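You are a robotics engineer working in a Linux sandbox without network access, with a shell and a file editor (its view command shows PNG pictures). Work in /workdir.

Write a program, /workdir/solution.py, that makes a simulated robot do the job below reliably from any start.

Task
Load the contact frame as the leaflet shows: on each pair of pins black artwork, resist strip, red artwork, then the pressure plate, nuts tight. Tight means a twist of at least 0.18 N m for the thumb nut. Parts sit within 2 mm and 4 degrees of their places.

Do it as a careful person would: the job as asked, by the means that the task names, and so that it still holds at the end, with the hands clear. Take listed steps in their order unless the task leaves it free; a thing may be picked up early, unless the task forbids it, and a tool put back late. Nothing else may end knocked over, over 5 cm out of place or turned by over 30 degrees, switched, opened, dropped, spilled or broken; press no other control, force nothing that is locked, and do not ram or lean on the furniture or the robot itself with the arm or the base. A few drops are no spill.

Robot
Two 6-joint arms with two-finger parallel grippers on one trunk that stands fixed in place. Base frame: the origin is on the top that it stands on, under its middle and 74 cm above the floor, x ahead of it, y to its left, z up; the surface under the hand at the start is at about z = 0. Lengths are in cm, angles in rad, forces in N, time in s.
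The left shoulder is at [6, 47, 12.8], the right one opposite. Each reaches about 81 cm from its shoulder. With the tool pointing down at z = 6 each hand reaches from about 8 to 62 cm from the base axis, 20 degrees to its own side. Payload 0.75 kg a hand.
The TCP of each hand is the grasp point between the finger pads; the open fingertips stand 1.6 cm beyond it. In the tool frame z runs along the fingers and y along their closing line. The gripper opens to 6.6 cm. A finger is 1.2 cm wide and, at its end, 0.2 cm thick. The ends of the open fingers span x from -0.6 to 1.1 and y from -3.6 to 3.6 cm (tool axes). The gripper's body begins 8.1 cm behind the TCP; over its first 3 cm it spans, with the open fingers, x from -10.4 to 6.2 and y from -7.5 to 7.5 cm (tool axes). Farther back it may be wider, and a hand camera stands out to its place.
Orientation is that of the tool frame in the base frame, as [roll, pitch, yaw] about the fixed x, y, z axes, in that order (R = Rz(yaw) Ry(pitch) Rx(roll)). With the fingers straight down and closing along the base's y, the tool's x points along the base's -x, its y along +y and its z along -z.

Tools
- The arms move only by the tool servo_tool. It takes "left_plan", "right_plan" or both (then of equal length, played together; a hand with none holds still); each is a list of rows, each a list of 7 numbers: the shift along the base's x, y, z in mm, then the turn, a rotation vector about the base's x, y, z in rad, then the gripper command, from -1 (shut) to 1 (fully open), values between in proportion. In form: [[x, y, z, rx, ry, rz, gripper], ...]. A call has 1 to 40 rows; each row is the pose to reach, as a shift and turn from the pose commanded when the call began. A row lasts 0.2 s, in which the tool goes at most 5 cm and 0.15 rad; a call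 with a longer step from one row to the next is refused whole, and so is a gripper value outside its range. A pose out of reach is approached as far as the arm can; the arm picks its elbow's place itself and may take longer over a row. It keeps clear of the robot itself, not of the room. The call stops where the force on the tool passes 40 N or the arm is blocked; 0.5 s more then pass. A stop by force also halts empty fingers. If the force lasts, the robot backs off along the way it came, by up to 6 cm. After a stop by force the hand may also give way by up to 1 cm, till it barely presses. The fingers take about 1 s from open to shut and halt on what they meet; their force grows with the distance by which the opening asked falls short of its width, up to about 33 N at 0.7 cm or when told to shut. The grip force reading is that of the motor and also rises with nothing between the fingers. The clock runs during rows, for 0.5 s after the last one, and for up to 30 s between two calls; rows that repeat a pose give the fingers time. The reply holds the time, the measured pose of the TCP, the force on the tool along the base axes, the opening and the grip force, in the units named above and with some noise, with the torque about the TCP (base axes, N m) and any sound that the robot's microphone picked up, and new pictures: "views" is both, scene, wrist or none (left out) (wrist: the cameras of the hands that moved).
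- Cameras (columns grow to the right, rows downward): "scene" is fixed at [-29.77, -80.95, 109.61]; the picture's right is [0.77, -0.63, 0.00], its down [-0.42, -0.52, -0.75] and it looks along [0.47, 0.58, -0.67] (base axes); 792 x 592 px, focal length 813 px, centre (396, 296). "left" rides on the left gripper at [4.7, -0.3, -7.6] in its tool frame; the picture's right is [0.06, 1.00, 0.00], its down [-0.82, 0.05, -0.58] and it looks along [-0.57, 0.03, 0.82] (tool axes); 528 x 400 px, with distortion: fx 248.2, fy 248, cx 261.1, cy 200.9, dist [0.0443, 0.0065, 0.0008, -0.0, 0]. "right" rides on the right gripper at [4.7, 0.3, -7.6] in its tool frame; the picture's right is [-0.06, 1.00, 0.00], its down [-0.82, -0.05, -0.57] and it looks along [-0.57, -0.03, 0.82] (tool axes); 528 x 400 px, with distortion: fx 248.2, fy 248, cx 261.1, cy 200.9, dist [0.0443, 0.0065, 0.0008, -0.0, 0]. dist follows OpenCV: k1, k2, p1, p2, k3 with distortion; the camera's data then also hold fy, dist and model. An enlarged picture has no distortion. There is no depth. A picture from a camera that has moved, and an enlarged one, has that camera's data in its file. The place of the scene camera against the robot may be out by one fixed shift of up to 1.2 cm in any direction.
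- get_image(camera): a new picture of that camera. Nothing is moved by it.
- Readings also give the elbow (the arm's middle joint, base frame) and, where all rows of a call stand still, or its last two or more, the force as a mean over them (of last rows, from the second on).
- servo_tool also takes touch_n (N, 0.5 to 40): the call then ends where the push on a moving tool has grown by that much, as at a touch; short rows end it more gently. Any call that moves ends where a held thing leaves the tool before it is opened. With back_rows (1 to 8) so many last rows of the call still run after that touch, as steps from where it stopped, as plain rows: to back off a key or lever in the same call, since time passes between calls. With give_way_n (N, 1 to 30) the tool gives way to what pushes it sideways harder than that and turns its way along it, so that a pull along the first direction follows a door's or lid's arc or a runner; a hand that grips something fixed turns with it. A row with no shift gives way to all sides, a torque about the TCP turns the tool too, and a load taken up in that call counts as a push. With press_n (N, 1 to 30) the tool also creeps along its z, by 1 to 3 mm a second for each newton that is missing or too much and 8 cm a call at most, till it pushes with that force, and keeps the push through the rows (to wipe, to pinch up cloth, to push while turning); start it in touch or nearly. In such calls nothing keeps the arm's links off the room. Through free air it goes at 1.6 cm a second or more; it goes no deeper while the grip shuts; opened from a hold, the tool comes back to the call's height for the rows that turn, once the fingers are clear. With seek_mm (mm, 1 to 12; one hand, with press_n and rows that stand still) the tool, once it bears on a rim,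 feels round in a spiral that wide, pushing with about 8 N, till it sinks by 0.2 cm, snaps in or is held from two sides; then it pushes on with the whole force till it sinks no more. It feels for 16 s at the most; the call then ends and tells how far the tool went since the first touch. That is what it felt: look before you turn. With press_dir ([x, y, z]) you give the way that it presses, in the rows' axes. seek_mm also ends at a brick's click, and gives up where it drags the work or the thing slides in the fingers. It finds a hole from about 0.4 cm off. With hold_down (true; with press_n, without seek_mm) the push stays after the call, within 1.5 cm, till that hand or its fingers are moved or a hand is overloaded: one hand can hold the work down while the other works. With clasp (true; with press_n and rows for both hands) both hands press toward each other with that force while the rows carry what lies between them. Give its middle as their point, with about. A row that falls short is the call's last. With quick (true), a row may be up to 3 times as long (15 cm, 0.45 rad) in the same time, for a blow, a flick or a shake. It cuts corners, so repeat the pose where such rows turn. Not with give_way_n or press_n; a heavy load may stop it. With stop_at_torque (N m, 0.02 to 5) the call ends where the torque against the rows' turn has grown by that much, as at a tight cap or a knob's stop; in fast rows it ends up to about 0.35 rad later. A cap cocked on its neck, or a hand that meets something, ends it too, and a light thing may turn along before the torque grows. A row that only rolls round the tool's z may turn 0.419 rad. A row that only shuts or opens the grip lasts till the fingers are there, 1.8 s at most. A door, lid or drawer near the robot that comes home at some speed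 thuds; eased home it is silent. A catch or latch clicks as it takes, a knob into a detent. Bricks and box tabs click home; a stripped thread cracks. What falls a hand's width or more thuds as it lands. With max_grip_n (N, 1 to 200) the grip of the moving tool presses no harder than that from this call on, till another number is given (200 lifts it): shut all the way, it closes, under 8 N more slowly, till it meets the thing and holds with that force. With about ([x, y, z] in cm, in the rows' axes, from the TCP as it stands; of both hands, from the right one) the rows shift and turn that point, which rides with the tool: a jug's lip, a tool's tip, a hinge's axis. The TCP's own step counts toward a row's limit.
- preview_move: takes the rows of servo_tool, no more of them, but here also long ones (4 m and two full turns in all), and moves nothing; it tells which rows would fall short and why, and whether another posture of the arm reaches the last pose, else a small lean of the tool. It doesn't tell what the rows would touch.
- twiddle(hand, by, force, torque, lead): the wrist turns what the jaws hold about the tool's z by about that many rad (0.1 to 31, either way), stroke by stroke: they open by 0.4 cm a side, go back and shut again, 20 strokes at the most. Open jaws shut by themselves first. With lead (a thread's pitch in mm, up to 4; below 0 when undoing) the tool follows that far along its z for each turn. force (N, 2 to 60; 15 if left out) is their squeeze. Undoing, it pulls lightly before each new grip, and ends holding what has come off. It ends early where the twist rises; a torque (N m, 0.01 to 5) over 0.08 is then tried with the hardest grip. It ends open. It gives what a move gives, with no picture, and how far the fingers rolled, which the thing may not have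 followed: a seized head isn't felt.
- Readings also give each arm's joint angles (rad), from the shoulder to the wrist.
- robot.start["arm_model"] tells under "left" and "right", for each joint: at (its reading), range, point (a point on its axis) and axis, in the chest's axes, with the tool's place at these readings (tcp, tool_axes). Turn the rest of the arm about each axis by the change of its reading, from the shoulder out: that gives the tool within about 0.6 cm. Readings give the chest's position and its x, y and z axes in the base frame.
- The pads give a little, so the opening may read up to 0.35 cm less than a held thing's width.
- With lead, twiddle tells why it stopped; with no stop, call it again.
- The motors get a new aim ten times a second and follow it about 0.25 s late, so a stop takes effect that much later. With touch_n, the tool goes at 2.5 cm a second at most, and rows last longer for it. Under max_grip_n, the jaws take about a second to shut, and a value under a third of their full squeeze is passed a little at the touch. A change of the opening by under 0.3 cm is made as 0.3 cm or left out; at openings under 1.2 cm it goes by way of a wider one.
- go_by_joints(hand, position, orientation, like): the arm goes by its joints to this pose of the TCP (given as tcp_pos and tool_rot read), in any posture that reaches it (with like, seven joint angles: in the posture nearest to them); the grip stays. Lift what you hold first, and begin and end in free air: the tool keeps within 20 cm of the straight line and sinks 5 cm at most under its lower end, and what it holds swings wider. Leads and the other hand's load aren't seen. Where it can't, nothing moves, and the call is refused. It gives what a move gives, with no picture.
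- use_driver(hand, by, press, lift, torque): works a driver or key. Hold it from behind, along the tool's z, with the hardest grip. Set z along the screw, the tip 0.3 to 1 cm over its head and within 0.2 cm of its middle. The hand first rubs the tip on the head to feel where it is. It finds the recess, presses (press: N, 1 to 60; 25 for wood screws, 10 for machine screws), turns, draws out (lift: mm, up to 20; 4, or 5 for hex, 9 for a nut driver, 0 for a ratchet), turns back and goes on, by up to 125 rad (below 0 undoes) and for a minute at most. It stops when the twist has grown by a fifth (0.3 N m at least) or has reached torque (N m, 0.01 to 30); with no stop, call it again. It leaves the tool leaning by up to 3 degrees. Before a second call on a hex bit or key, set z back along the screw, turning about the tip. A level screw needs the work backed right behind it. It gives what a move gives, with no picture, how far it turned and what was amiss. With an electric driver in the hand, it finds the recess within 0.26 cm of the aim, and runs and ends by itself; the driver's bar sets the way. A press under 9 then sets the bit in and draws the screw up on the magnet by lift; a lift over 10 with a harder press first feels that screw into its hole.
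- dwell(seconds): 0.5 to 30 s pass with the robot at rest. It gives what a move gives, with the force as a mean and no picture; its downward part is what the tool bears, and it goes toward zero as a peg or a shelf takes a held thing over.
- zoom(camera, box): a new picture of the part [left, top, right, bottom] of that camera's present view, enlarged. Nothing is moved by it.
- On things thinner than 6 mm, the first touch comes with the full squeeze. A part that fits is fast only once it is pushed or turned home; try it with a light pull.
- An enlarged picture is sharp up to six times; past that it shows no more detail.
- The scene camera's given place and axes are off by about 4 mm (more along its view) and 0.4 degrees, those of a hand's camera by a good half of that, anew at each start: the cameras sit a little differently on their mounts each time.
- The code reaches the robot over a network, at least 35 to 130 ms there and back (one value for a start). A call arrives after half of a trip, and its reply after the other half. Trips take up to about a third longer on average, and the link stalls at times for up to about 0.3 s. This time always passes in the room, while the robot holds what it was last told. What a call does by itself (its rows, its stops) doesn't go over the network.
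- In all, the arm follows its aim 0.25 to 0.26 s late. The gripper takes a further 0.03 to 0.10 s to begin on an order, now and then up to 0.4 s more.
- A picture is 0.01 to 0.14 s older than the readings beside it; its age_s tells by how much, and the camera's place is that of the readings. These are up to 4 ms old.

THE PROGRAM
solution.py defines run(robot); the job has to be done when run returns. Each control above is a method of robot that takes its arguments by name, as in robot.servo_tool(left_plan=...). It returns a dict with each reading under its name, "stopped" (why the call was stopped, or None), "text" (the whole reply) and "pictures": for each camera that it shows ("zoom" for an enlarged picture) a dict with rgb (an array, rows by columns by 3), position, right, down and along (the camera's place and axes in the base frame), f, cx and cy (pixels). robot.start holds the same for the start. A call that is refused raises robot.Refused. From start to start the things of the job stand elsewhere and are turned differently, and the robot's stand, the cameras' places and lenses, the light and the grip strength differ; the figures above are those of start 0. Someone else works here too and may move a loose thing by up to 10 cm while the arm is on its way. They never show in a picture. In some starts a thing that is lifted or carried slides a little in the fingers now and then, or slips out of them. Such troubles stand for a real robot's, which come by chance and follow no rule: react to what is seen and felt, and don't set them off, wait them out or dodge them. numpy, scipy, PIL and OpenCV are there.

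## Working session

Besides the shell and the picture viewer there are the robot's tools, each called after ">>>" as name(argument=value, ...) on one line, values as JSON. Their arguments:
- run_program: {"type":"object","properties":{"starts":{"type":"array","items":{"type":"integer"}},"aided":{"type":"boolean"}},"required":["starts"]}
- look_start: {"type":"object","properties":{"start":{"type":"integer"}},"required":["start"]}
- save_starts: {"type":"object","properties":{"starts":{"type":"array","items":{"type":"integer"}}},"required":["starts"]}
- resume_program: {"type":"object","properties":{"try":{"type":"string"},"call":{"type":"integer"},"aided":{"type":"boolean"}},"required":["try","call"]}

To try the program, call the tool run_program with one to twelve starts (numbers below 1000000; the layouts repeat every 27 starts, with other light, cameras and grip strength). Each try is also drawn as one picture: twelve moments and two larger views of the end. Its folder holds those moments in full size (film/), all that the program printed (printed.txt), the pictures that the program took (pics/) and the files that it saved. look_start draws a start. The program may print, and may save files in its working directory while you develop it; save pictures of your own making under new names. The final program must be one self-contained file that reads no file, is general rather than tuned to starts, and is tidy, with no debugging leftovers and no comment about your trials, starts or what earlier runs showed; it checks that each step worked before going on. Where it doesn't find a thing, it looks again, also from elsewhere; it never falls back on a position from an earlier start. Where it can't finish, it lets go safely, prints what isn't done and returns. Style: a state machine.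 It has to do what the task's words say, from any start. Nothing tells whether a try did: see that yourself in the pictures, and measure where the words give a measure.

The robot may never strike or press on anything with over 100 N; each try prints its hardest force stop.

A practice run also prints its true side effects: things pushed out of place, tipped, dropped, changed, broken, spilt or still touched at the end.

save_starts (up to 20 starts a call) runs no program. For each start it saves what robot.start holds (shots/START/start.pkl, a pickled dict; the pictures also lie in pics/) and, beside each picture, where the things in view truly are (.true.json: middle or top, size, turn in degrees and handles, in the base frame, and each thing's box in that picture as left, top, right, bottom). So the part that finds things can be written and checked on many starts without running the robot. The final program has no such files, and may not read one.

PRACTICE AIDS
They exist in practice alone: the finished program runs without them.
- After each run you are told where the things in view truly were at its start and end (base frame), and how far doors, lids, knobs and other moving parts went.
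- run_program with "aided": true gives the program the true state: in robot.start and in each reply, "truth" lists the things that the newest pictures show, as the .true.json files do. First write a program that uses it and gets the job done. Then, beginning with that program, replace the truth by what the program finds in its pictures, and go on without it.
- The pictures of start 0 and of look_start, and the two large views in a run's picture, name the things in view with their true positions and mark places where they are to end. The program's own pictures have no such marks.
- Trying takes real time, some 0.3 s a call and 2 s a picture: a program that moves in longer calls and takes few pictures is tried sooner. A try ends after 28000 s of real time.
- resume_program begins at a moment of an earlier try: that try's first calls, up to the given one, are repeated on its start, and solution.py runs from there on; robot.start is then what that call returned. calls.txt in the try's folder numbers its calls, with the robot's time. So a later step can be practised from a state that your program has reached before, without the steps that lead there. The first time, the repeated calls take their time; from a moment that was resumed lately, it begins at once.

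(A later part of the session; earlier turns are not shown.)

```bash
cd /workdir && cat src/10_geom.py src/30_shapes.py src/33_kinds.py src/35_search.py src/50_bench.py
```

```text
import copy
from dataclasses import dataclass
from enum import Enum, auto
from itertools import chain, product

import cv2
import numpy as np
from scipy.spatial.transform import Rotation

# ---------------------------------------------------------------------------
# Geometry. Lengths are in cm, poses are 4 x 4 matrices.
# ---------------------------------------------------------------------------

X_AXIS, Y_AXIS, Z_AXIS = np.eye(3)
DEG = np.pi / 180


def unit(v):
    v = np.asarray(v, float)
    return v / np.maximum(np.linalg.norm(v, axis=-1, keepdims=True), 1e-12)


def norm(v):
    return float(np.linalg.norm(v))


def wrap(angle, period=2 * np.pi):
    return (angle + period / 2) % period - period / 2


def rot(vector):
    return cv2.Rodrigues(np.asarray(vector, float))[0]


def rot_vector(R):
    return Rotation.from_matrix(R).as_rotvec()


def pose(position=(0, 0, 0), R=None):
    T = np.eye(4)
    T[:3, 3] = position
    if R is not None:
        T[:3, :3] = R
    return T


def shift(x=0.0, y=0.0, z=0.0):
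    return pose((x, y, z))


def turn(axis, angle):
    return pose(R=rot(np.asarray(axis) * angle))


def flat_pose(x, y, z, yaw):
    return pose((x, y, z), rot(Z_AXIS * yaw))


def inv(T):
    return pose(-T[:3, :3].T @ T[:3, 3], T[:3, :3].T)


def apply(T, points):
    return np.asarray(points, float) @ T[:3, :3].T + T[:3, 3]


def yaw_of(T):
    return float(np.arctan2(T[1, 0], T[0, 0]))


def tilt_of(T):
    return float(np.arccos(np.clip(T[2, 2], -1, 1)))


def pose_gap(A, B):
    """Shift and rotation vector, in base axes, that lead from pose A to pose B."""
    return np.r_[B[:3, 3] - A[:3, 3], rot_vector(B[:3, :3] @ A[:3, :3].T)]


def moved(T, gap):
    return pose(T[:3, 3] + gap[:3], rot(gap[3:]) @ T[:3, :3])
# ---------------------------------------------------------------------------
# The things' shapes. Each has its origin in the middle of its underside.
# ---------------------------------------------------------------------------


def reverse(tone):
    return -np.asarray(tone)


class Pin:
    radius, length = 0.397, 3.4

    def __init__(self, sunk=0.0):
        self.sunk = sunk
        self.solids = [rod((0, 0), self.radius, (sunk, self.length - 0.12))]

    def edges(self, eye):
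        top = circle((0, 0, self.length), 0.275, EITHER, count=12)
        rim = circle((0, 0, self.length - 0.12), self.radius, EITHER, count=16)
        sides = rod_sides(eye, (0, 0), self.radius, (self.sunk + 0.1, self.length - 0.2), EITHER)
        return Edges.join([top, rim, sides])


class HeldPin(Pin):
    """A pin between the fingers, which shows both its ends."""

    def edges(self, eye):
        return Edges.join([circle((0, 0, 0.12), self.radius, EITHER, count=32),
                           circle((0, 0, self.length), 0.275, EITHER),
                           circle((0, 0, self.length - 0.12), self.radius, EITHER),
                           rod_sides(eye, (0, 0), self.radius, (0.15, 1.6), EITHER)])


class Holder:
    half, top = (7.8, 1.4), 1.4
    sockets = [(x, 0.0, 0.4) for x in (-6.0, -2.0, 2.0, 6.0)]
    solids = [block((0, 0), half, (0, top))]

    def edges(self, eye):
        return box_outline(eye, (0, 0), self.half, (0, self.top), DARK, silhouette=True)


class Frame:
    half, base, top, stud_top = (7.98, 11.98), 1.135, 2.4, 5.4
    beds, studs = (-5.0, 5.0), (-10.0, 10.0)
    sockets = [(x, y, 1.2) for y in (-5.0, 5.0) for x in (-5.6, 5.6)]
    body = ([block((0, 0), half, (0, base))] + [block((0, y), (6.9, 1.9), (1.2, 2.4)) for y in beds]
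            + [rod((0, y), 0.3, (1.2, 5.34)) for y in studs])

    def __init__(self, seats=()):
        self.seats = seats

    @property
    def solids(self):
        return self.body + [solid.placed(shift(*seat.at))
                            for seat in self.seats if seat.filled for solid in seat.shape.solids]

    def edges(self, eye):
        parts = [box_outline(eye, (0, 0), self.half, (0, self.base), BRIGHT, 0.4, 0.3)]
        for y in self.beds:
            stack = [seat for seat in self.seats if seat.filled and seat.at[:2] == (0, y)]
            parts.append(stack[-1].shape.outline(eye, 0.3).placed(shift(*stack[-1].at)) if stack
                         else box_outline(eye, (0, y), (6.9, 1.9), (0, self.top), BRIGHT))
        parts += [rod_sides(eye, (0, y), 0.3, (1.5, 5.3), EITHER, 0.5) for y in self.studs]
        for seat in self.seats[:len(self.sockets)]:
            parts.append(seat.shape.edges(eye - seat.at).placed(shift(*seat.at)) if seat.filled
                         else circle((*seat.at[:2], self.top), 0.4, DARK))
        return Edges.join(parts)


class Strip:
    """An artwork or a resist strip; its length lies along x."""
    half, holes = (6.75, 2.5), (-5.6, 5.6)

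    def __init__(self, tone, thickness, face, hole):
        self.tone, self.top, self.face, self.hole = tone, thickness, face, hole
        self.solids = [block((0, 0), self.half, (0, thickness))]

    def outline(self, eye, weight=1.0):
        return box_outline(eye, (0, 0), self.face, (0, self.top), self.tone, weight)

    def edges(self, eye):
        parts = [self.outline(eye)]
        parts += [circle((x, 0, self.top), self.hole, reverse(self.tone)) for x in self.holes]
        return Edges.join(parts)


class Berth:
    """The stretch of the two rails on which one strip lies."""
    top = 1.4
    solids = [block((x, 0), (0.55, 4.0), (0, 1.4)) for x in (-3.6, 3.6)]


class Plate:
    """The pressure plate; its length lies along y and its handle along x."""
    half, top, handle_top = (4.2, 11.8), 0.8, 3.4
    solids = ([block((0, y), (4.2, half), (0, 0.8)) for y, half in ((-9.9, 1.9), (0, 2.0), (9.9, 1.9))]
              + [block((x, 0), (0.35, 11.8), (0, 0.8)) for x in (-3.85, 3.85)]
              + [block((0, 0), (2.5, 0.7), (top, handle_top))])

    def edges(self, eye):
        parts = [box_outline(eye, (0, 0), self.half, (0, self.top), DARK, silhouette=True)]
        parts += [box_outline(eye, (0, y), (3.5, 3.0), (self.top, 0), reverse(DARK), silhouette=True)
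                  for y in (-5.0, 5.0)]
        return Edges.join(parts)


class Nut:
    radius, top, pitch = 1.28, 1.6, 0.1
    solids = [rod((0, 0), radius, (0, top - 0.05))]

    def edges(self, eye):
        return Edges.join([circle((0, 0, self.top), 1.26, EITHER, count=48),
                           circle((0, 0, self.top), 0.335, DARK)])


class Leaflet:
    """The board that leans back along x, with its origin in the middle of its lower edge."""
    face = shift(z=0.3) @ turn(Y_AXIS, 30 * DEG)
    solids = [block((0.3, 0), (0.3, 21.0), (0, 29.7)).placed(face)]

    def edges(self, eye):
        parts = [line((0, -21, 0), (0, 21, 0), Z_AXIS, BRIGHT, step=0.5)]
        parts += [line((0, y, 0), (0, y, 15), -y * Y_AXIS / 21, BRIGHT, step=0.3) for y in (-21, 21)]
        return Edges.join(parts).placed(self.face)
# ---------------------------------------------------------------------------
# The kinds of thing, how each is found and taken, and where it goes on the frame
# ---------------------------------------------------------------------------

TWO_WAYS = (0.0, np.pi)
ANY_WAY = tuple(np.arange(24) * np.pi / 12)
FULL_OPENING = 6.6


@dataclass(eq=False)
class Kind:
    name: str
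    shape: object
    size: float                 # from its middle to its farthest edge
    colour: tuple = None
    levels: tuple = ()          # heights above the bench at which its edges are sought
    swing: float = np.pi / 2    # how far it is turned either way in that search
    match: float = 0.5          # the least share of its edges that a find must match
    support: float = 0.78       # the least share that must be confirmed once it is fitted
    rests: tuple = (0.0,)       # heights at which it may lie, the likeliest first
    play: tuple = (1, 1, 1, 0.06, 0.06, 0.3)    # how far off it may be at a first look
    height: float = 0.0
    marks: tuple = ((0, 0, 0),)     # the points that have to meet their holes, pins or studs
    turns: tuple = TWO_WAYS     # turns about its upright that leave it the same
    holds: tuple = ()           # ways to take it, best first: cm off its middle, degrees of lean
    tips: float = 0.0           # height on the part to which the fingertips go
    width: float = 0.0          # what the fingers close on
    opening: float = FULL_OPENING
    force: float = 200.0

    @property
    def round(self):
        return self.turns is ANY_WAY


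def strip_kind(name, colour, shape, support):
    return Kind(name, shape, 7.2, colour, levels=(1.0,), support=support, rests=(Berth.top, 0.0), height=shape.top,
                marks=tuple((x, 0, 0) for x in shape.holes), tips=-0.3, width=5.0, force=15.0,
                holds=((2, 20), (2, 30), (-2, 20), (-2, 30), (-5.2, 30), (-5.2, 36)))


BLACK = strip_kind("black artwork", DARK, Strip(DARK, 0.3, (6.7, 2.45), 0.55), 0.78)
RESIST = strip_kind("resist strip", BRIGHT, Strip(EITHER, 0.2, (6.75, 2.5), 0.45), 0.88)
RED_FILM = strip_kind("red artwork", RED, Strip(RED, 0.3, (6.7, 2.45), 0.55), 0.78)
PIN = Kind("register pin", Pin(1.0), Pin.radius, rests=(Holder.sockets[0][2],),
           play=(1, 1, 0.05, 0.005, 0.005, 0.3), height=Pin.length, turns=ANY_WAY,
           holds=((0, 12), (0, 22), (0, 0)), tips=1.6, width=0.8, opening=2.8)
PLATE = Kind("pressure plate", Plate(), 12.5, DARK, levels=(0.0, Plate.top), height=Plate.handle_top,
             marks=tuple((0, y, 0) for y in Frame.studs),
             holds=((0, 15), (0, 25), (0, 0)), tips=1.3, width=1.4, opening=4.0)
NUT = Kind("thumb nut", Nut(), Nut.radius, BRIGHT, levels=(Nut.top,), swing=0.0, match=0.72,
           play=(1, 1, 1, 0.02, 0.02, 0.3), height=Nut.top, turns=ANY_WAY,
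           holds=((0.1, 0), (0.1, 15), (0.1, 28)), tips=0.35, width=2.55, opening=4.8, force=20.0)
FRAME = Kind("contact frame", Frame(), 14.4, BRIGHT, levels=(Frame.base, Frame.top), support=0.7)
HOLDER = Kind("pin holder", Holder(), 7.9, DARK, levels=(0.0, Holder.top), match=0.7)
LEAFLET = Kind("leaflet", Leaflet(), 21.0, BRIGHT, levels=(0.3,), swing=0.5, match=0.75,
               play=(1, 3, 0.1, 0.01, 0.01, 0.3))
BERTH = Kind("strip rack", Berth(), 5.0)


@dataclass(eq=False)
class Thing:
    kind: Kind
    T: np.ndarray
    shape: object = None
    spread: float = 0.0     # how uncertain its place was when it was found

    def __post_init__(self):
        self.shape = self.shape or self.kind.shape

    @property
    def at(self):
        return self.T[:3, 3]

    @property
    def solids(self):
        return [solid.placed(self.T) for solid in self.shape.solids]


@dataclass(eq=False)
class Seat:
    """A part's place in the frame's axes."""
    kind: Kind
    at: tuple
    entry: float    # how far above that place it first meets its hole, pins or studs
    let_go: float   # how far above that place the fingers open
    filled: bool = False

    def __post_init__(self):
        self.shape = Pin(self.entry) if self.kind is PIN else self.kind.shape


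def seats_in_order():
    pin_top, level = Frame.sockets[0][2] + Pin.length, Frame.top
    seats = [Seat(PIN, at, Frame.top - at[2], 0.15) for at in Frame.sockets]
    for kind in (BLACK, RESIST, RED_FILM):
        seats += [Seat(kind, (0, y, level), pin_top - level, 0.7) for y in Frame.beds]
        level += kind.height
    seats.append(Seat(PLATE, (0, 0, level), Frame.stud_top - level, 0.0))
    level += Plate.top
    return seats + [Seat(NUT, (0, y, level), Frame.stud_top - level, 0.6) for y in Frame.studs]
# ---------------------------------------------------------------------------
# Searching a picture for a shape that may lie anywhere on the bench
# ---------------------------------------------------------------------------


def colour_of(view, shape, T):
    """Whether the picture is dark, red or bright just inside a shape's outline."""
    edges = seen_edges(shape, inv(T)[:3, 3])
    edges = edges.only((edges.tone == edges.tone[0]).all(1))
    pixels = view.pixels(apply(T, edges.at + 0.45 * edges.inward))
    red, green, blue = np.median(view.sample(pixels[None])[0, project_edges(view, edges, T)[2]], axis=0)
    if red < 0.75 * np.percentile(view.rgb[::4, ::4, 0], 90):
        return DARK if green < 0.4 * red else None
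    if green < 0.55 * red and blue > 0.6 * green:
        return RED
    return BRIGHT if green > 0.44 * red else None


def at_rest(kind, camera, fit):
    """The pose that a fit gives, laid flat along the line of sight where that agrees with it."""
    T, eye = camera @ fit.T, camera[:3, 3]
    top = apply(T, (0, 0, kind.height))
    doubt = norm(top - eye) if kind.holds else np.inf
    for rest in kind.rests:
        if abs(T[2, 3] - rest) < 0.03 * doubt and tilt_of(T) < 0.004 * doubt:
            top = eye + (top - eye) * (eye[2] - rest - kind.height) / (eye[2] - top[2])
            return flat_pose(*top[:2], rest, yaw_of(T))
    return T


class Overhead:
    """A part of the bench as one view shows it, redrawn from straight above."""
    STEP, WAYS = 0.2, 24

    def __init__(self, view, camera, middle, half):
        self.view, self.camera = view, camera
        spans = [np.arange(centre - half, centre + half, self.STEP) for centre in middle[:2]]
        self.grid = np.stack(np.meshgrid(*spans), -1)
        self.levels = {}

    def level(self, height):
        """Colour slopes along x and y of what lies at this height, and where the view shows it."""
        if height not in self.levels:
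            points = apply(inv(self.camera), np.insert(self.grid, 2, height, axis=2))
            pixels = self.view.pixels(points)
            image = self.view.sample(pixels)
            slopes = [cv2.Sobel(image, cv2.CV_32F, dx, 1 - dx) / 8 for dx in (1, 0)]
            self.levels[height] = slopes, self.view.shows(pixels) & (points[..., 2] > 1)
        return self.levels[height]

    def edge_map(self, heights, tone, way):
        """From 0 to 1: is there such an edge nearby, with its inside toward this way?"""
        angle, maps = way * 2 * np.pi / self.WAYS, []
        cos, sin = np.float32(np.cos(angle)), np.float32(np.sin(angle))
        for height in heights:
            (dx, dy), shown = self.level(height)
            across, along = dx * cos + dy * sin, dy * cos - dx * sin
            if any(tone):
                across, along = across @ np.float32(tone), np.abs(along @ np.float32(tone))
            else:
                across, along = (np.sqrt((v * v) @ np.ones(3, np.float32)) for v in (across, along))
            strength = np.maximum(across - 1.5 * along, 0)
            maps.append(np.where(shown, strength / (strength + 2 + 0.5 * along), np.float32(0.25)))
        return cv2.dilate(np.max(maps, axis=0), np.ones((2, 2), np.uint8))

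    def matches(self, like):
        """The poses at which the level edges of a thing like this match best."""
        kind, edges = like.kind, seen_edges(like.shape, 1000 * Z_AXIS)
        level = np.flatnonzero(np.abs(edges.along[:, 2]) < 0.1)
        edges = edges.only(level[::max(1, len(level) // 60)])
        pad, (rows, columns) = int(kind.size / self.STEP) + 2, self.grid.shape[:2]
        best, best_yaw, maps = np.zeros((rows, columns), np.float32), np.zeros((rows, columns)), {}
        for yaw in yaw_of(like.T) + np.linspace(-kind.swing, kind.swing, int(5 * kind.swing * kind.size) + 1):
            turned, score = edges.placed(turn(Z_AXIS, yaw)), np.zeros_like(best)
            ways = np.arctan2(turned.inward[:, 1], turned.inward[:, 0]) * self.WAYS / (2 * np.pi)
            cells = np.rint(turned.at[:, :2] / self.STEP).astype(int) + pad
            for (x, y), tone, way in zip(cells, edges.tone, np.rint(ways).astype(int) % self.WAYS):
                key = (tuple(tone), way)
                if key not in maps:
                    maps[key] = np.pad(self.edge_map(kind.levels, *key), pad, constant_values=0.25)
                score += maps[key][y:y + rows, x:x + columns]
            best_yaw[score > best] = yaw
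            best = np.maximum(best, score)
        for _ in range(8):
            row, column = np.unravel_index(best.argmax(), best.shape)
            if best[row, column] > kind.match * len(edges.at):
                yield flat_pose(*self.grid[row, column], np.mean(kind.rests), best_yaw[row, column])
            cv2.circle(best, (int(column), int(row)), int(2.0 / self.STEP), 0, -1)

    def find(self, like, shown=0.72):
        """The fits of the things like this one that the view shows, the best first."""
        kind, reach = like.kind, max(0.6, 0.25 * like.kind.size - 3)
        fits = [fit_shape([self.view], like.shape, inv(self.camera) @ T, kind.play, reach)
                for T in self.matches(like)]
        fits = sorted((fit for fit in fits if fit.support > kind.support and fit.shown > shown / 2),
                      key=lambda fit: -fit.support)

        def stands_alone(k):
            sight = unit(fits[k].T[:3, 3])
            return all(norm(np.cross(other.T[:3, 3], sight)) > 0.5 * kind.size + 1 for other in fits[:k])

        return [fit for k, fit in enumerate(fits) if fit.shown > shown and fit.spread < 0.5 and stands_alone(k)
                and kind.colour in (None, colour_of(self.view, like.shape, fit.T))]

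    def things(self, kind):
        """All things of a kind that the view shows. Pins are sought in the sockets of their holder."""
        if kind is not PIN:
            return [Thing(kind, at_rest(kind, self.camera, fit), spread=fit.spread)
                    for fit in self.find(Thing(kind, np.eye(4)))]
        found = []
        for holder in self.things(HOLDER):
            pins = [Thing(PIN, holder.T @ shift(*at), spread=holder.spread) for at in Holder.sockets]
            fits = [fit_shape([self.view], pin.shape, inv(self.camera) @ pin.T, 0.15 * np.array(PIN.play), 0.3)
                    for pin in pins]
            pins = [pin for pin, fit in zip(pins, fits) if fit.confirms(0.7)]
            found += [holder] + pins if pins else []
        return found
# ---------------------------------------------------------------------------
# What is known about the bench
# ---------------------------------------------------------------------------


def hand_outline(opening):
    """Points on the fingers and on the gripper's body, in tool axes."""
    fingers = [(x, side * (opening / 2 + out), z) for side in (-1, 1)
               for z, out, xs in ((1.62, 0.3, (-0.3, 1.0)), (0.3, 0.8, (-0.5, 1.3)),
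                                  (-1.0, 1.4, (-0.7, 1.7)), (-4.0, 2.7, (-1.2, 2.6))) for x in xs]
    body = [(x, side * y, z) for side in (-1, 1)
            for x, y, z in ((2.5, 7.5, -8.1), (-2.5, 7.5, -8.1), (2.5, 4, -8.1), (-2.5, 4, -8.1), (6.2, 2.3, -7.6),
                            (-6.5, 2.5, -8.1), (-10.4, 2.5, -8.1), (-10.4, 0, -8.1), (-10.4, 2.5, -13))]
    return np.array(fingers), np.array(body)


class Bench:
    """The frame with its seats, and the things round it."""

    def __init__(self):
        self.seats = seats_in_order()
        self.frame = Thing(FRAME, np.eye(4), Frame(self.seats))
        self.home = None    # where the frame is to stay
        self.things = []

    def seated(self, seat):
        """The seat's part as it is meant to sit."""
        return Thing(seat.kind, self.frame.T @ shift(*seat.at), seat.shape)

    def loose(self, kind):
        """The known things of a kind, the nearest to the frame first."""
        things = [thing for thing in self.things if thing.kind is kind]
        return sorted(things, key=lambda thing: norm(thing.at - self.frame.at))

    def lacking(self):
        """The kinds of which fewer are known than the empty seats call for."""
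        needs = [LEAFLET] + [seat.kind for seat in self.seats if not seat.filled]
        return [kind for kind in dict.fromkeys(needs) if len(self.loose(kind)) < needs.count(kind)]

    def is_mistaken(self, thing):
        """Whether a find is really a part already seated, a bare bed, or a picture on the leaflet."""
        reach = 0.25 * thing.kind.size + 1.2
        for seat in self.seats:
            lookalike = seat.kind is thing.kind if seat.filled else (seat.kind, thing.kind) == (BLACK, RESIST)
            if lookalike and norm((self.seated(seat).at - thing.at)[:2]) < reach:
                return True
        places = [apply(inv(leaflet.T), thing.at) for leaflet in self.loose(LEAFLET)]
        return thing.kind is not LEAFLET and any(x > 0 and abs(y) < 21 + x / 2 for x, y, _ in places)

    def note(self, thing):
        """Keeps a find, unless the same thing has been seen better before."""
        twins = [other for other in self.loose(thing.kind)
                 if norm((other.at - thing.at)[:2]) < 0.5 * thing.kind.size + 1.5]
        if all(thing.spread <= twin.spread for twin in twins):
            self.things = [other for other in self.things + [thing] if other not in twins and not self.is_mistaken(other)]
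            if thing in self.things and thing.at[2] == Berth.top:
                self.note(Thing(BERTH, shift(z=-Berth.top) @ thing.T, spread=thing.spread))

    def forget(self, thing):
        self.things = [other for other in self.things if other is not thing]

    def gaps(self, points, but=None):
        """How far each point is from the nearest known thing."""
        solids = [solid for thing in self.things + [self.frame] if thing is not but for solid in thing.solids]
        return np.min([solid.distance(points) for solid in solids], axis=0)

    def crowding(self, T, opening, but=None):
        """A cost that grows as a hand at T comes near to things; infinite where it would hit one."""
        fingers, body = (apply(T, points) for points in hand_outline(opening))
        gaps = self.gaps(np.vstack([fingers, body]), but)
        finger_gap, body_gap = gaps[:len(fingers)].min(), min(gaps[len(fingers):].min(), body[:, 2].min())
        if finger_gap < -0.3 or body_gap < 0.5:
            return np.inf
        return 2 * max(0, 1 - finger_gap / 0.8) ** 2 + 4 * max(0, 1 - body_gap / 3) ** 2

    def free_places(self, kind, near):
        """Where a part could be laid: a strip on an empty berth, else any part on bare bench, the nearest first."""
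        outline = kind.shape.edges(1000 * Z_AXIS).at[::4] * (1, 1, 0)
        if Berth.top in kind.rests:
            for berth in self.loose(BERTH):
                if all(thing.kind is BERTH or norm((thing.at - berth.at)[:2]) > 6.5 for thing in self.things):
                    yield shift(z=Berth.top) @ berth.T
        spots = [self.frame.at[:2] + offset for offset in product(range(-16, 21, 2), range(-32, 33, 2))]
        for spot, yaw in product(sorted(spots, key=lambda spot: norm(spot - near[:2])),
                                 (0.0,) if kind.round else (np.pi / 2, 0.0)):
            T = flat_pose(*spot, 0.0, yaw)
            points = apply(T, outline)
            if points[:, 0].min() > 14 and self.gaps(points + 0.4 * Z_AXIS).min() > 2.5:
                yield T
```

>>> run_program(starts=[1,3,5,7,8,14], aided=true)

```text
start 1: the program ran to its end; ended at 1367 s after 1086 calls; force stops 0; side effects: none; picture: runs/043_start1/film.png
truly, at the start (base frame, cm): register pin middle [23.0, 50.1, 2.1], turned 76.0 degrees; register pin middle [22.0, 46.2, 2.1], turned 76.0 degrees; register pin middle [21.1, 42.3, 2.1], turned 76.0 degrees; register pin middle [20.1, 38.4, 2.1], turned 76.0 degrees; bottom artwork middle [32.6, 41.4, 1.6], turned 0.0 degrees; resist strip middle [48.6, 41.5, 1.5], turned 0.0 degrees; top artwork middle [40.6, 41.4, 1.6], turned 0.0 degrees; bottom artwork middle [38.1, -4.8, 1.6], turned -8.0 degrees; resist strip middle [30.2, -3.6, 1.5], turned -8.0 degrees; top artwork middle [46.0, -6.0, 1.6], turned -8.0 degrees; pressure plate middle [46.1, 19.2, 1.7], turned -90.0 degrees; thumb nut middle [34.1, -15.4, 0.8], turned -124.0 degrees; thumb nut middle [16.7, -3.8, 0.8], turned 78.0 degrees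; leaflet middle [59.9, -51.0, 13.3], turned -90.0 degrees; spacer sleeve middle [42.5, -33.0, 1.6], turned 90.0 degrees; spacer sleeve middle [36.5, -33.0, 1.6], turned 90.0 degrees
truly, at the end (base frame, cm): register pin middle [36.6, 24.0, 2.9], turned 34.0 degrees; register pin middle [25.4, 24.0, 2.9], turned 34.0 degrees; register pin middle [36.6, 14.0, 2.9], turned 34.0 degrees; register pin middle [25.4, 14.0, 2.9], turned 34.0 degrees; resist strip middle [31.0, 24.0, 2.8], turned 90.0 degrees; top artwork middle [31.0, 14.1, 3.0], turned 90.0 degrees; bottom artwork middle [31.0, 24.0, 2.5], turned -90.0 degrees; resist strip middle [31.0, 14.0, 2.8], turned -90.0 degrees; top artwork middle [31.0, 24.0, 3.0], turned -90.0 degrees; pressure plate middle [30.9, 19.1, 4.9], turned 90.0 degrees; thumb nut middle [30.9, 29.0, 4.8], turned -36.0 degrees; thumb nut middle [31.0, 9.0, 4.8], turned 89.0 degrees; artwork rest middle [40.6, 41.4, 0.7], turned -90.0 degrees; register pin holder middle [21.2, 44.2, 0.7], turned -104.0 degrees; spacer sleeve middle [30.5, -33.0, 1.6], turned 90.0 degrees; spacer sleeve middle [36.5, -33.0, 1.6], turned 90.0 degrees
PICK: the left hand stopped: stopped in row 1 (left hand): the held thing left the tool; the commanded pose is now the measured one
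PICK: the thumb nut is not seen at [ 33.7 -15.8   0. ]
SCREW: the thumb nut is not seen at [29.6 28.3  4. ]
The contact frame is loaded and its nuts are tight.
cpu 46

start 3: the program ran to its end; ended at 1274 s after 981 calls; force stops 0; side effects: none; picture: runs/043_start3/film.png
truly, at the start (base frame, cm): register pin middle [18.6, 36.6, 2.1], turned 90.0 degrees; register pin middle [18.6, 32.6, 2.1], turned 90.0 degrees; register pin middle [18.5, 28.6, 2.1], turned 90.0 degrees; register pin middle [18.5, 24.6, 2.1], turned 90.0 degrees; bottom artwork middle [32.5, 43.4, 1.6], turned 2.0 degrees; resist strip middle [48.5, 44.1, 1.5], turned 2.0 degrees; top artwork middle [40.5, 43.8, 1.6], turned 2.0 degrees; bottom artwork middle [40.1, -6.0, 1.6], turned 5.0 degrees; resist strip middle [32.1, -6.7, 1.5], turned 5.0 degrees; top artwork middle [48.1, -5.3, 1.6], turned 5.0 degrees; pressure plate middle [46.4, 16.5, 1.7], turned -85.0 degrees; thumb nut middle [24.7, -15.3, 0.8], turned 8.0 degrees; thumb nut middle [14.9, 16.2, 0.8], turned -157.0 degrees; leaflet middle [59.9, -51.0, 13.3], turned -90.0 degrees; spacer sleeve middle [42.5, -33.0, 1.6], turned 90.0 degrees; spacer sleeve middle [36.5, -33.0, 1.6], turned 90.0 degrees
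truly, at the end (base frame, cm): register pin middle [26.4, 24.9, 2.9], turned 120.0 degrees; register pin middle [36.8, 14.1, 2.9], turned 119.0 degrees; register pin middle [25.6, 14.9, 2.9], turned 121.0 degrees; resist strip middle [32.0, 24.6, 2.8], turned 86.0 degrees; top artwork middle [31.2, 14.5, 3.0], turned 86.0 degrees; resist strip middle [31.2, 14.5, 2.8], turned -94.0 degrees; top artwork middle [31.9, 24.5, 3.0], turned -94.0 degrees; pressure plate middle [31.5, 19.6, 4.9], turned 86.0 degrees; thumb nut middle [32.3, 29.5, 4.8], turned 122.0 degrees; thumb nut middle [30.8, 9.5, 4.8], turned -170.0 degrees; artwork rest middle [40.5, 43.8, 0.7], turned -88.0 degrees; spacer sleeve middle [30.5, -33.0, 1.6], turned 90.0 degrees; spacer sleeve middle [36.5, -33.0, 1.6], turned 90.0 degrees; spacer sleeve middle [42.5, -33.0, 1.6], turned 90.0 degrees; bellows cup middle [30.5, -27.5, 2.0], turned -90.0 degrees; bellows cup middle [36.5, -27.5, 2.0], turned -90.0 degrees
PLACE: the left hand stopped: stopped in row 14 (left hand): the held thing left the tool; the commanded pose is now the measured one
SCREW: the left hand stopped: stopped in row 40 (left hand): the held thing left the tool; the commanded pose is now the measured one
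SCREW: the contact frame is not seen at [31.4 18.4  0. ]
SCREW: the thumb nut is not seen at [32.  28.2  4. ]
The contact frame is loaded and its nuts are tight.
cpu 37

start 5: the program ran to its end; ended at 610 s after 614 calls; force stops 0; side effects: none; picture: runs/043_start5/film.png
truly, at the start (base frame, cm): bottom artwork middle [40.6, 40.2, 1.6], turned -3.0 degrees; resist strip middle [56.6, 39.4, 1.5], turned -3.0 degrees; top artwork middle [48.6, 39.8, 1.6], turned -3.0 degrees; bottom artwork middle [35.4, -4.0, 1.6], turned -13.0 degrees; resist strip middle [27.6, -2.3, 1.5], turned -13.0 degrees; top artwork middle [43.2, -5.8, 1.6], turned -13.0 degrees; pressure plate middle [46.1, 17.1, 1.7], turned -85.0 degrees; thumb nut middle [19.1, -8.7, 0.8], turned -65.0 degrees; thumb nut middle [18.5, 17.3, 0.8], turned -60.0 degrees; artwork rest middle [35.4, -4.0, 0.7], turned -103.0 degrees; contact frame base middle [31.0, 19.0, 2.7], turned -90.0 degrees; thick washer middle [30.5, -22.0, 1.8], turned 90.0 degrees; thick washer middle [24.5, -22.0, 1.8], turned 90.0 degrees; star nut middle [36.5, -22.0, 1.5], turned -90.0 degrees; star nut middle [42.5, -22.0, 1.5], turned -90.0 degrees; bellows cup middle [30.5, -27.5, 2.0], turned -90.0 degrees
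truly, at the end (base frame, cm): resist strip middle [30.9, 24.0, 2.8], turned -90.0 degrees; top artwork middle [30.9, 14.0, 3.1], turned 91.0 degrees; resist strip middle [31.0, 14.0, 2.8], turned -90.0 degrees; top artwork middle [30.9, 24.0, 3.1], turned -90.0 degrees; pressure plate middle [30.9, 19.1, 4.9], turned 90.0 degrees; thumb nut middle [19.1, -8.7, 0.8], turned -65.0 degrees; thumb nut middle [31.0, 9.0, 5.4], turned -47.0 degrees; spacer sleeve middle [30.5, -33.0, 1.6], turned 90.0 degrees; spacer sleeve middle [36.5, -33.0, 1.6], turned 90.0 degrees; spacer sleeve middle [24.5, -33.0, 1.6], turned 90.0 degrees; spacer sleeve middle [42.5, -33.0, 1.6], turned 90.0 degrees; artwork rest middle [48.6, 39.8, 0.7], turned -93.0 degrees; bellows cup middle [30.5, -27.5, 2.0], turned -90.0 degrees; bellows cup middle [36.5, -27.5, 2.0], turned -90.0 degrees; bellows cup middle [24.5, -27.5, 2.0], turned -90.0 degrees; peg board middle [33.5, -27.5, 1.1], turned -90.0 degrees
PICK: the left hand stopped: out of reach
PICK: the left hand is held off [34.1 -5.8  2.5]
PICK: the left hand stopped: out of reach
RECOVER: the left hand stopped: out of reach
RECOVER: the left hand stopped: out of reach
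RECOVER: the left hand stopped: out of reach
RECOVER: the left hand stopped: out of reach
PICK: the left hand stopped: out of reach
PICK: the left hand stopped: out of reach
PICK: the left hand stopped: out of reach
PICK: the left hand stopped: out of reach
Not done: a thumb nut is not in its place; the nuts are not tight.
cpu 35

start 7: the program ran to its end; ended at 1162 s after 941 calls; force stops 0; side effects: none; picture: runs/043_start7/film.png
truly, at the start (base frame, cm): register pin middle [23.6, 50.7, 2.1], turned 87.0 degrees; register pin middle [23.4, 46.7, 2.1], turned 87.0 degrees; register pin middle [23.2, 42.7, 2.1], turned 87.0 degrees; register pin middle [23.0, 38.7, 2.1], turned 87.0 degrees; bottom artwork middle [32.6, 40.2, 1.6], turned 8.0 degrees; resist strip middle [48.4, 42.5, 1.5], turned 8.0 degrees; top artwork middle [40.5, 41.4, 1.6], turned 8.0 degrees; bottom artwork middle [35.6, -8.5, 1.6], turned 4.0 degrees; resist strip middle [27.6, -9.0, 1.5], turned 4.0 degrees; top artwork middle [43.6, -8.0, 1.6], turned 4.0 degrees; pressure plate middle [11.9, 24.1, 1.7], turned 81.0 degrees; thumb nut middle [46.3, 22.3, 0.8], turned -134.0 degrees; thumb nut middle [20.1, 0.4, 0.8], turned -176.0 degrees; leaflet middle [59.9, -51.0, 13.3], turned -90.0 degrees; spacer sleeve middle [42.5, -33.0, 1.6], turned 90.0 degrees; spacer sleeve middle [36.5, -33.0, 1.6], turned 90.0 degrees
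truly, at the end (base frame, cm): register pin middle [37.2, 24.1, 2.9], turned 30.0 degrees; register pin middle [26.1, 24.8, 2.9], turned 26.0 degrees; register pin middle [36.6, 14.2, 2.9], turned 42.0 degrees; register pin middle [25.4, 14.9, 2.9], turned 54.0 degrees; resist strip middle [31.7, 24.4, 2.8], turned 86.0 degrees; top artwork middle [31.0, 14.5, 3.0], turned 86.0 degrees; bottom artwork middle [31.7, 24.5, 2.5], turned -94.0 degrees; resist strip middle [31.0, 14.5, 2.8], turned -94.0 degrees; top artwork middle [31.7, 24.4, 3.0], turned -94.0 degrees; pressure plate middle [31.3, 19.5, 4.9], turned 86.0 degrees; thumb nut middle [30.7, 9.5, 4.8], turned -108.0 degrees; thumb nut middle [32.0, 29.5, 4.7], turned -30.0 degrees; register pin holder middle [23.2, 44.8, 0.7], turned -93.0 degrees; artwork rest middle [40.5, 41.4, 0.7], turned -82.0 degrees; spacer sleeve middle [30.5, -33.0, 1.6], turned 90.0 degrees; spacer sleeve middle [36.5, -33.0, 1.6], turned 90.0 degrees
SCREW: the left hand stopped: stopped in row 40 (left hand): the held thing left the tool; the commanded pose is now the measured one
SCREW: the contact frame is not seen at [31.5 18.9  0. ]
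The contact frame is loaded and its nuts are tight.
cpu 40

start 8: the program ran to its end; ended at 1376 s after 1196 calls; force stops 0; side effects: none; picture: runs/043_start8/film.png
truly, at the start (base frame, cm): register pin middle [18.6, 39.1, 2.1], turned 58.0 degrees; register pin middle [16.5, 35.7, 2.1], turned 58.0 degrees; register pin middle [14.4, 32.3, 2.1], turned 58.0 degrees; register pin middle [12.3, 28.9, 2.1], turned 58.0 degrees; bottom artwork middle [41.8, 41.5, 1.6], turned -1.0 degrees; resist strip middle [57.8, 41.3, 1.5], turned -1.0 degrees; top artwork middle [49.8, 41.4, 1.6], turned -1.0 degrees; bottom artwork middle [40.5, -4.5, 1.6], turned 0.0 degrees; resist strip middle [32.5, -4.5, 1.5], turned 0.0 degrees; top artwork middle [48.5, -4.5, 1.6], turned 0.0 degrees; pressure plate middle [48.1, 20.4, 1.7], turned -89.0 degrees; thumb nut middle [14.7, 11.4, 0.8], turned -53.0 degrees; thumb nut middle [40.5, -14.8, 0.8], turned -136.0 degrees; artwork rest middle [40.5, -4.5, 0.7], turned -90.0 degrees; contact frame base middle [31.0, 19.0, 2.7], turned -90.0 degrees; thick washer middle [30.5, -22.0, 1.8], turned 90.0 degrees
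truly, at the end (base frame, cm): register pin middle [36.3, 24.2, 2.9], turned 56.0 degrees; register pin middle [25.1, 24.2, 2.9], turned 54.0 degrees; register pin middle [36.2, 14.2, 2.9], turned 64.0 degrees; register pin middle [25.0, 14.2, 2.9], turned 79.0 degrees; resist strip middle [30.6, 24.2, 2.8], turned -90.0 degrees; top artwork middle [30.7, 14.3, 3.0], turned 90.0 degrees; bottom artwork middle [30.6, 24.2, 2.5], turned -90.0 degrees; resist strip middle [30.7, 14.3, 2.8], turned -90.0 degrees; top artwork middle [30.6, 24.3, 3.0], turned -90.0 degrees; pressure plate middle [30.6, 19.3, 4.9], turned -90.0 degrees; thumb nut middle [30.6, 9.2, 4.8], turned 2.0 degrees; thumb nut middle [30.6, 29.2, 4.8], turned 9.0 degrees; spacer sleeve middle [30.5, -33.0, 1.6], turned 90.0 degrees; spacer sleeve middle [36.5, -33.0, 1.6], turned 90.0 degrees; spacer sleeve middle [42.5, -33.0, 1.6], turned 90.0 degrees; artwork rest middle [49.8, 41.4, 0.7], turned -91.0 degrees
PICK: the left hand stopped: out of reach
PICK: the register pin is not seen at [16.2 35.4  0.4]
PICK: the black artwork is not seen at [15.7 32.3  1.4]
PICK: the black artwork at [40.6 -4.7  1.4] cannot be reached
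PICK: the left hand is held off [40.6 -5.9  2.5]
PICK: the left hand stopped: out of reach
PICK: the left hand stopped: out of reach
PICK: the left hand stopped: out of reach
PICK: the left hand stopped: out of reach
RECOVER: the left hand stopped: out of reach
FIND_PART: the left hand stopped: out of reach
PICK: the left hand stopped: out of reach
PICK: the left hand stopped: out of reach
The contact frame is loaded and its nuts are tight.
cpu 59

start 14: the program ran to its end; ended at 824 s after 1306 calls; force stops 0; side effects: none; picture: runs/043_start14/film.png
truly, at the start (base frame, cm): register pin middle [19.3, 42.5, 2.1], turned 61.0 degrees; register pin middle [17.4, 39.0, 2.1], turned 61.0 degrees; register pin middle [15.4, 35.5, 2.1], turned 61.0 degrees; register pin middle [13.5, 32.0, 2.1], turned 61.0 degrees; bottom artwork middle [31.8, 40.9, 1.6], turned 3.0 degrees; resist strip middle [47.8, 41.9, 1.5], turned 3.0 degrees; top artwork middle [39.8, 41.4, 1.6], turned 3.0 degrees; bottom artwork middle [36.3, -3.6, 1.6], turned 3.0 degrees; resist strip middle [28.3, -4.1, 1.5], turned 3.0 degrees; top artwork middle [44.3, -3.2, 1.6], turned 3.0 degrees; pressure plate middle [46.2, 19.6, 1.7], turned -89.0 degrees; thumb nut middle [6.5, 10.9, 0.8], turned 31.0 degrees; thumb nut middle [25.4, -14.4, 0.8], turned 97.0 degrees; artwork rest middle [36.3, -3.6, 0.7], turned -87.0 degrees; contact frame base middle [31.0, 19.0, 2.7], turned -90.0 degrees; thick washer middle [30.5, -22.0, 1.8], turned 90.0 degrees
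truly, at the end (base frame, cm): register pin middle [36.6, 24.0, 2.9], turned 56.0 degrees; register pin middle [25.4, 24.0, 2.9], turned 34.0 degrees; register pin middle [36.6, 14.0, 2.9], turned 56.0 degrees; register pin middle [25.4, 14.0, 2.9], turned 56.0 degrees; resist strip middle [31.0, 24.0, 2.8], turned 90.0 degrees; top artwork middle [31.0, 14.0, 3.1], turned 90.0 degrees; resist strip middle [31.0, 14.1, 2.8], turned -90.0 degrees; top artwork middle [30.9, 24.0, 3.1], turned -89.0 degrees; pressure plate middle [30.9, 19.1, 4.9], turned -90.0 degrees; thumb nut middle [6.5, 10.9, 0.8], turned 31.0 degrees; thumb nut middle [25.4, -14.4, 0.8], turned 97.0 degrees; artwork rest middle [39.8, 41.4, 0.7], turned -87.0 degrees; spacer sleeve middle [30.5, -33.0, 1.6], turned 90.0 degrees; spacer sleeve middle [36.5, -33.0, 1.6], turned 90.0 degrees; bellows cup middle [30.5, -27.5, 2.0], turned -90.0 degrees; bellows cup middle [36.5, -27.5, 2.0], turned -90.0 degrees
PICK: the thumb nut is not seen at [ 6.5 11.   0. ]
PICK: the right hand stopped: out of reach
PICK: the right hand stopped: out of reach
PICK: the right hand stopped: out of reach
PICK: the right hand stopped: out of reach
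PICK: the thumb nut at [ 6.5 11.   0. ] cannot be reached
PICK: the thumb nut at [ 6.5 11.   0. ] cannot be reached
PICK: the thumb nut at [ 6.6 11.   0. ] cannot be reached
PICK: the thumb nut at [ 6.5 10.9  0. ] cannot be reached
Not done: a thumb nut is not in its place; a thumb nut is not in its place; the nuts are not tight.
cpu 62
```

```bash
cd /workdir && for s in 1 3 7 8; do echo "=== $s"; grep -n -E "TWIST|FRAME|REPLY|no colour|TROUBLE" runs/043_start$s/log.txt | cut -c1-420; done
```

```text
=== 1
2:[1] FIND_FRAME t=1 left  
189:[352] REPLY stopped in row 1 (left hand): the held thing left the tool; the commanded pose is now the measured one []
191:[352] TROUBLE the left hand stopped: stopped in row 1 (left hand): the held thing left the tool; the commanded pose is now the measured one
331:[644] TROUBLE the thumb nut is not seen at [ 33.7 -15.8   0. ]
469:[870] REPLY stopped in row 21 (left hand): the torque grew by the amount asked; the commanded pose is now the measured one []
481:[884] TROUBLE the thumb nut is not seen at [29.6 28.3  4. ]
491:[906] REPLY stopped in row 16 (left hand): the torque grew by the amount asked; the commanded pose is now the measured one []
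503:[927] REPLY stopped in row 18 (left hand): the torque grew by the amount asked; the commanded pose is now the measured one []
516:[947] REPLY stopped in row 37 (left hand): the torque grew by the amount asked; the commanded pose is now the measured one []
528:[965] REPLY stopped in row 3 (left hand): the torque grew by the amount asked; the commanded pose is now the measured one []
533:[971] FRAME [-0.06  0.08  0.  ] [ 0.  0. -0.]
540:[1024] TWIST -1 (89.0, [31.0, 9.0, 4.8]) 0.000:0.04:93.0 -0.003:0.17:93.0 -0.016:0.23:92.0 -0.034:0.31:92.0 -0.055:0.26:91.0 -0.077:0.19:91.0 -0.098:0.23:90.0 -0.118:0.23:90.0 -0.139:0.19:90.0 -0.160:0.19:89.0 -0.183:0.19:89.0 -0.205:0.16:89.0 -0.219:0.15:89.0 -0.240:0.19:89.0
548:[1082] TWIST 1 (-36.0, [30.9, 29.0, 4.8]) 0.000:0.00:-37.0 0.004:-0.18:-37.0 0.028:-0.17:-36.0 0.048:-0.10:-36.0 0.071:-0.13:-36.0 0.093:-0.06:-36.0 0.114:-0.09:-36.0 0.137:-0.05:-36.0 0.156:-0.04:-36.0 0.165:-0.13:-36.0 0.187:-0.11:-36.0 0.203:-0.12:-36.0 0.224:-0.23:-36.0 0.233:-0.27:-36.0
=== 3
2:[1] FIND_FRAME t=2 left  
249:[466] REPLY stopped in row 14 (left hand): the held thing left the tool; the commanded pose is now the measured one []
251:[466] TROUBLE the left hand stopped: stopped in row 14 (left hand): the held thing left the tool; the commanded pose is now the measured one
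420:[738] REPLY stopped in row 24 (left hand): the torque grew by the amount asked; the commanded pose is now the measured one []
427:[747] REPLY stopped in row 6 (left hand): the torque grew by the amount asked; the commanded pose is now the measured one []
439:[767] REPLY stopped in row 22 (left hand): the torque grew by the amount asked; the commanded pose is now the measured one []
452:[788] REPLY stopped in row 17 (left hand): the torque grew by the amount asked; the commanded pose is now the measured one []
464:[810] REPLY stopped in row 40 (left hand): the held thing left the tool; the commanded pose is now the measured one []
466:[810] TROUBLE the left hand stopped: stopped in row 40 (left hand): the held thing left the tool; the commanded pose is now the measured one
473:[817] TROUBLE the contact frame is not seen at [31.4 18.4  0. ]
474:[818] FIND_FRAME t=1122 left  
490:[846] TROUBLE the thumb nut is not seen at [32.  28.2  4. ]
500:[864] REPLY stopped in row 8 (left hand): the torque grew by the amount asked; the commanded pose is now the measured one []
505:[870] FRAME [0.09 0.1  0.  ] [ 0.    0.   -0.55]
512:[923] TWIST -1 (-170.0, [30.8, 9.5, 4.8]) -0.002:-0.02:-165.0 -0.017:0.09:-165.0 -0.030:0.23:-165.0 -0.047:0.13:-165.0 -0.068:0.24:-165.0 -0.077:0.26:-166.0 -0.096:0.31:-166.0 -0.119:0.33:-167.0 -0.133:0.31:-167.0 -0.158:0.21:-167.0 -0.176:0.36:-168.0 -0.195:0.35:-169.0 -0.217:0.35:-169.0 -0.236:0.27:-170.0
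520:[977] TWIST 1 (122.0, [32.3, 29.5, 4.8]) 0.000:-0.06:120.0 0.006:-0.14:120.0 0.025:-0.18:120.0 0.049:-0.16:120.0 0.061:-0.17:121.0 0.084:-0.20:121.0 0.106:-0.15:121.0 0.127:-0.21:121.0 0.141:-0.17:121.0 0.168:-0.12:121.0 0.183:-0.10:121.0 0.209:-0.14:122.0 0.227:-0.16:122.0 0.248:-0.09:122.0
=== 7
2:[1] FIND_FRAME t=1 left  
415:[732] REPLY stopped in row 29 (left hand): the torque grew by the amount asked; the commanded pose is now the measured one []
428:[750] REPLY stopped in row 4 (left hand): the torque grew by the amount asked; the commanded pose is now the measured one []
440:[767] REPLY stopped in row 3 (left hand): the torque grew by the amount asked; the commanded pose is now the measured one []
447:[777] REPLY stopped in row 17 (left hand): the torque grew by the amount asked; the commanded pose is now the measured one []
459:[795] REPLY stopped in row 40 (left hand): the held thing left the tool; the commanded pose is now the measured one []
461:[795] TROUBLE the left hand stopped: stopped in row 40 (left hand): the held thing left the tool; the commanded pose is now the measured one
468:[803] TROUBLE the contact frame is not seen at [31.5 18.9  0. ]
469:[804] FIND_FRAME t=1062 left  
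479:[822] REPLY stopped in row 11 (left hand): the torque grew by the amount asked; the commanded pose is now the measured one []
484:[828] FRAME [0.01 0.02 0.  ] [0.  0.  0.2]
491:[880] TWIST -1 (-108.0, [30.7, 9.5, 4.8]) 0.002:-0.01:-105.0 -0.009:0.07:-105.0 -0.026:0.10:-105.0 -0.045:0.12:-105.0 -0.064:0.19:-106.0 -0.080:0.14:-106.0 -0.105:0.22:-106.0 -0.115:0.27:-106.0 -0.141:0.16:-107.0 -0.162:0.23:-107.0 -0.183:0.22:-107.0 -0.201:0.25:-108.0 -0.223:0.22:-108.0 -0.239:0.24:-108.0
499:[937] TWIST 1 (-30.0, [32.0, 29.5, 4.7]) -0.001:-0.03:-33.0 0.006:-0.11:-32.0 0.027:-0.16:-32.0 0.045:-0.16:-32.0 0.071:-0.10:-32.0 0.089:-0.07:-31.0 0.108:-0.09:-31.0 0.125:-0.09:-31.0 0.148:-0.12:-31.0 0.169:-0.06:-31.0 0.188:-0.11:-30.0 0.209:-0.06:-30.0 0.232:-0.11:-30.0 0.254:-0.04:-30.0
=== 8
2:[1] FIND_FRAME t=4 left  
112:[216] TROUBLE the left hand stopped: out of reach
122:[228] TROUBLE the register pin is not seen at [16.2 35.4  0.4]
149:[276] TROUBLE the black artwork is not seen at [15.7 32.3  1.4]
197:[402] TROUBLE the black artwork at [40.6 -4.7  1.4] cannot be reached
208:[422] TROUBLE the left hand is held off [40.6 -5.9  2.5]
338:[656] TROUBLE the left hand stopped: out of reach
347:[669] TROUBLE the left hand stopped: out of reach
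354:[679] TROUBLE the left hand stopped: out of reach
366:[696] TROUBLE the left hand stopped: out of reach
368:[698] TROUBLE the left hand stopped: out of reach
372:[704] TROUBLE the left hand stopped: out of reach
381:[717] TROUBLE the left hand stopped: out of reach
390:[730] TROUBLE the left hand stopped: out of reach
553:[1015] REPLY stopped in row 21 (left hand): the torque grew by the amount asked; the commanded pose is now the measured one []
560:[1025] REPLY stopped in row 3 (left hand): the torque grew by the amount asked; the commanded pose is now the measured one []
572:[1045] REPLY stopped in row 32 (left hand): the torque grew by the amount asked; the commanded pose is now the measured one []
579:[1056] REPLY stopped in row 32 (left hand): the torque grew by the amount asked; the commanded pose is now the measured one []
591:[1075] REPLY stopped in row 3 (left hand): the torque grew by the amount asked; the commanded pose is now the measured one []
596:[1081] FRAME [-0.38  0.26  0.  ] [ 0.    0.   -0.16]
603:[1137] TWIST -1 (2.0, [30.6, 9.2, 4.8]) 0.000:0.03:15.0 -0.003:0.16:14.0 -0.024:0.22:13.0 -0.047:0.15:12.0 -0.061:0.20:11.0 -0.083:0.19:10.0 -0.104:0.14:9.0 -0.125:0.22:8.0 -0.141:0.21:7.0 -0.162:0.18:6.0 -0.184:0.18:5.0 -0.205:0.16:4.0 -0.220:0.21:3.0 -0.240:0.20:2.0
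611:[1192] TWIST 1 (9.0, [30.6, 29.2, 4.8]) 0.002:0.05:7.0 0.000:-0.18:7.0 0.027:-0.16:7.0 0.042:-0.24:7.0 0.055:-0.28:7.0 0.074:-0.36:7.0 0.090:-0.35:8.0 0.103:-0.39:8.0 0.126:-0.40:8.0 0.140:-0.41:8.0 0.178:-0.26:9.0 0.187:-0.34:9.0 0.206:-0.40:9.0 0.227:-0.34:9.0
```

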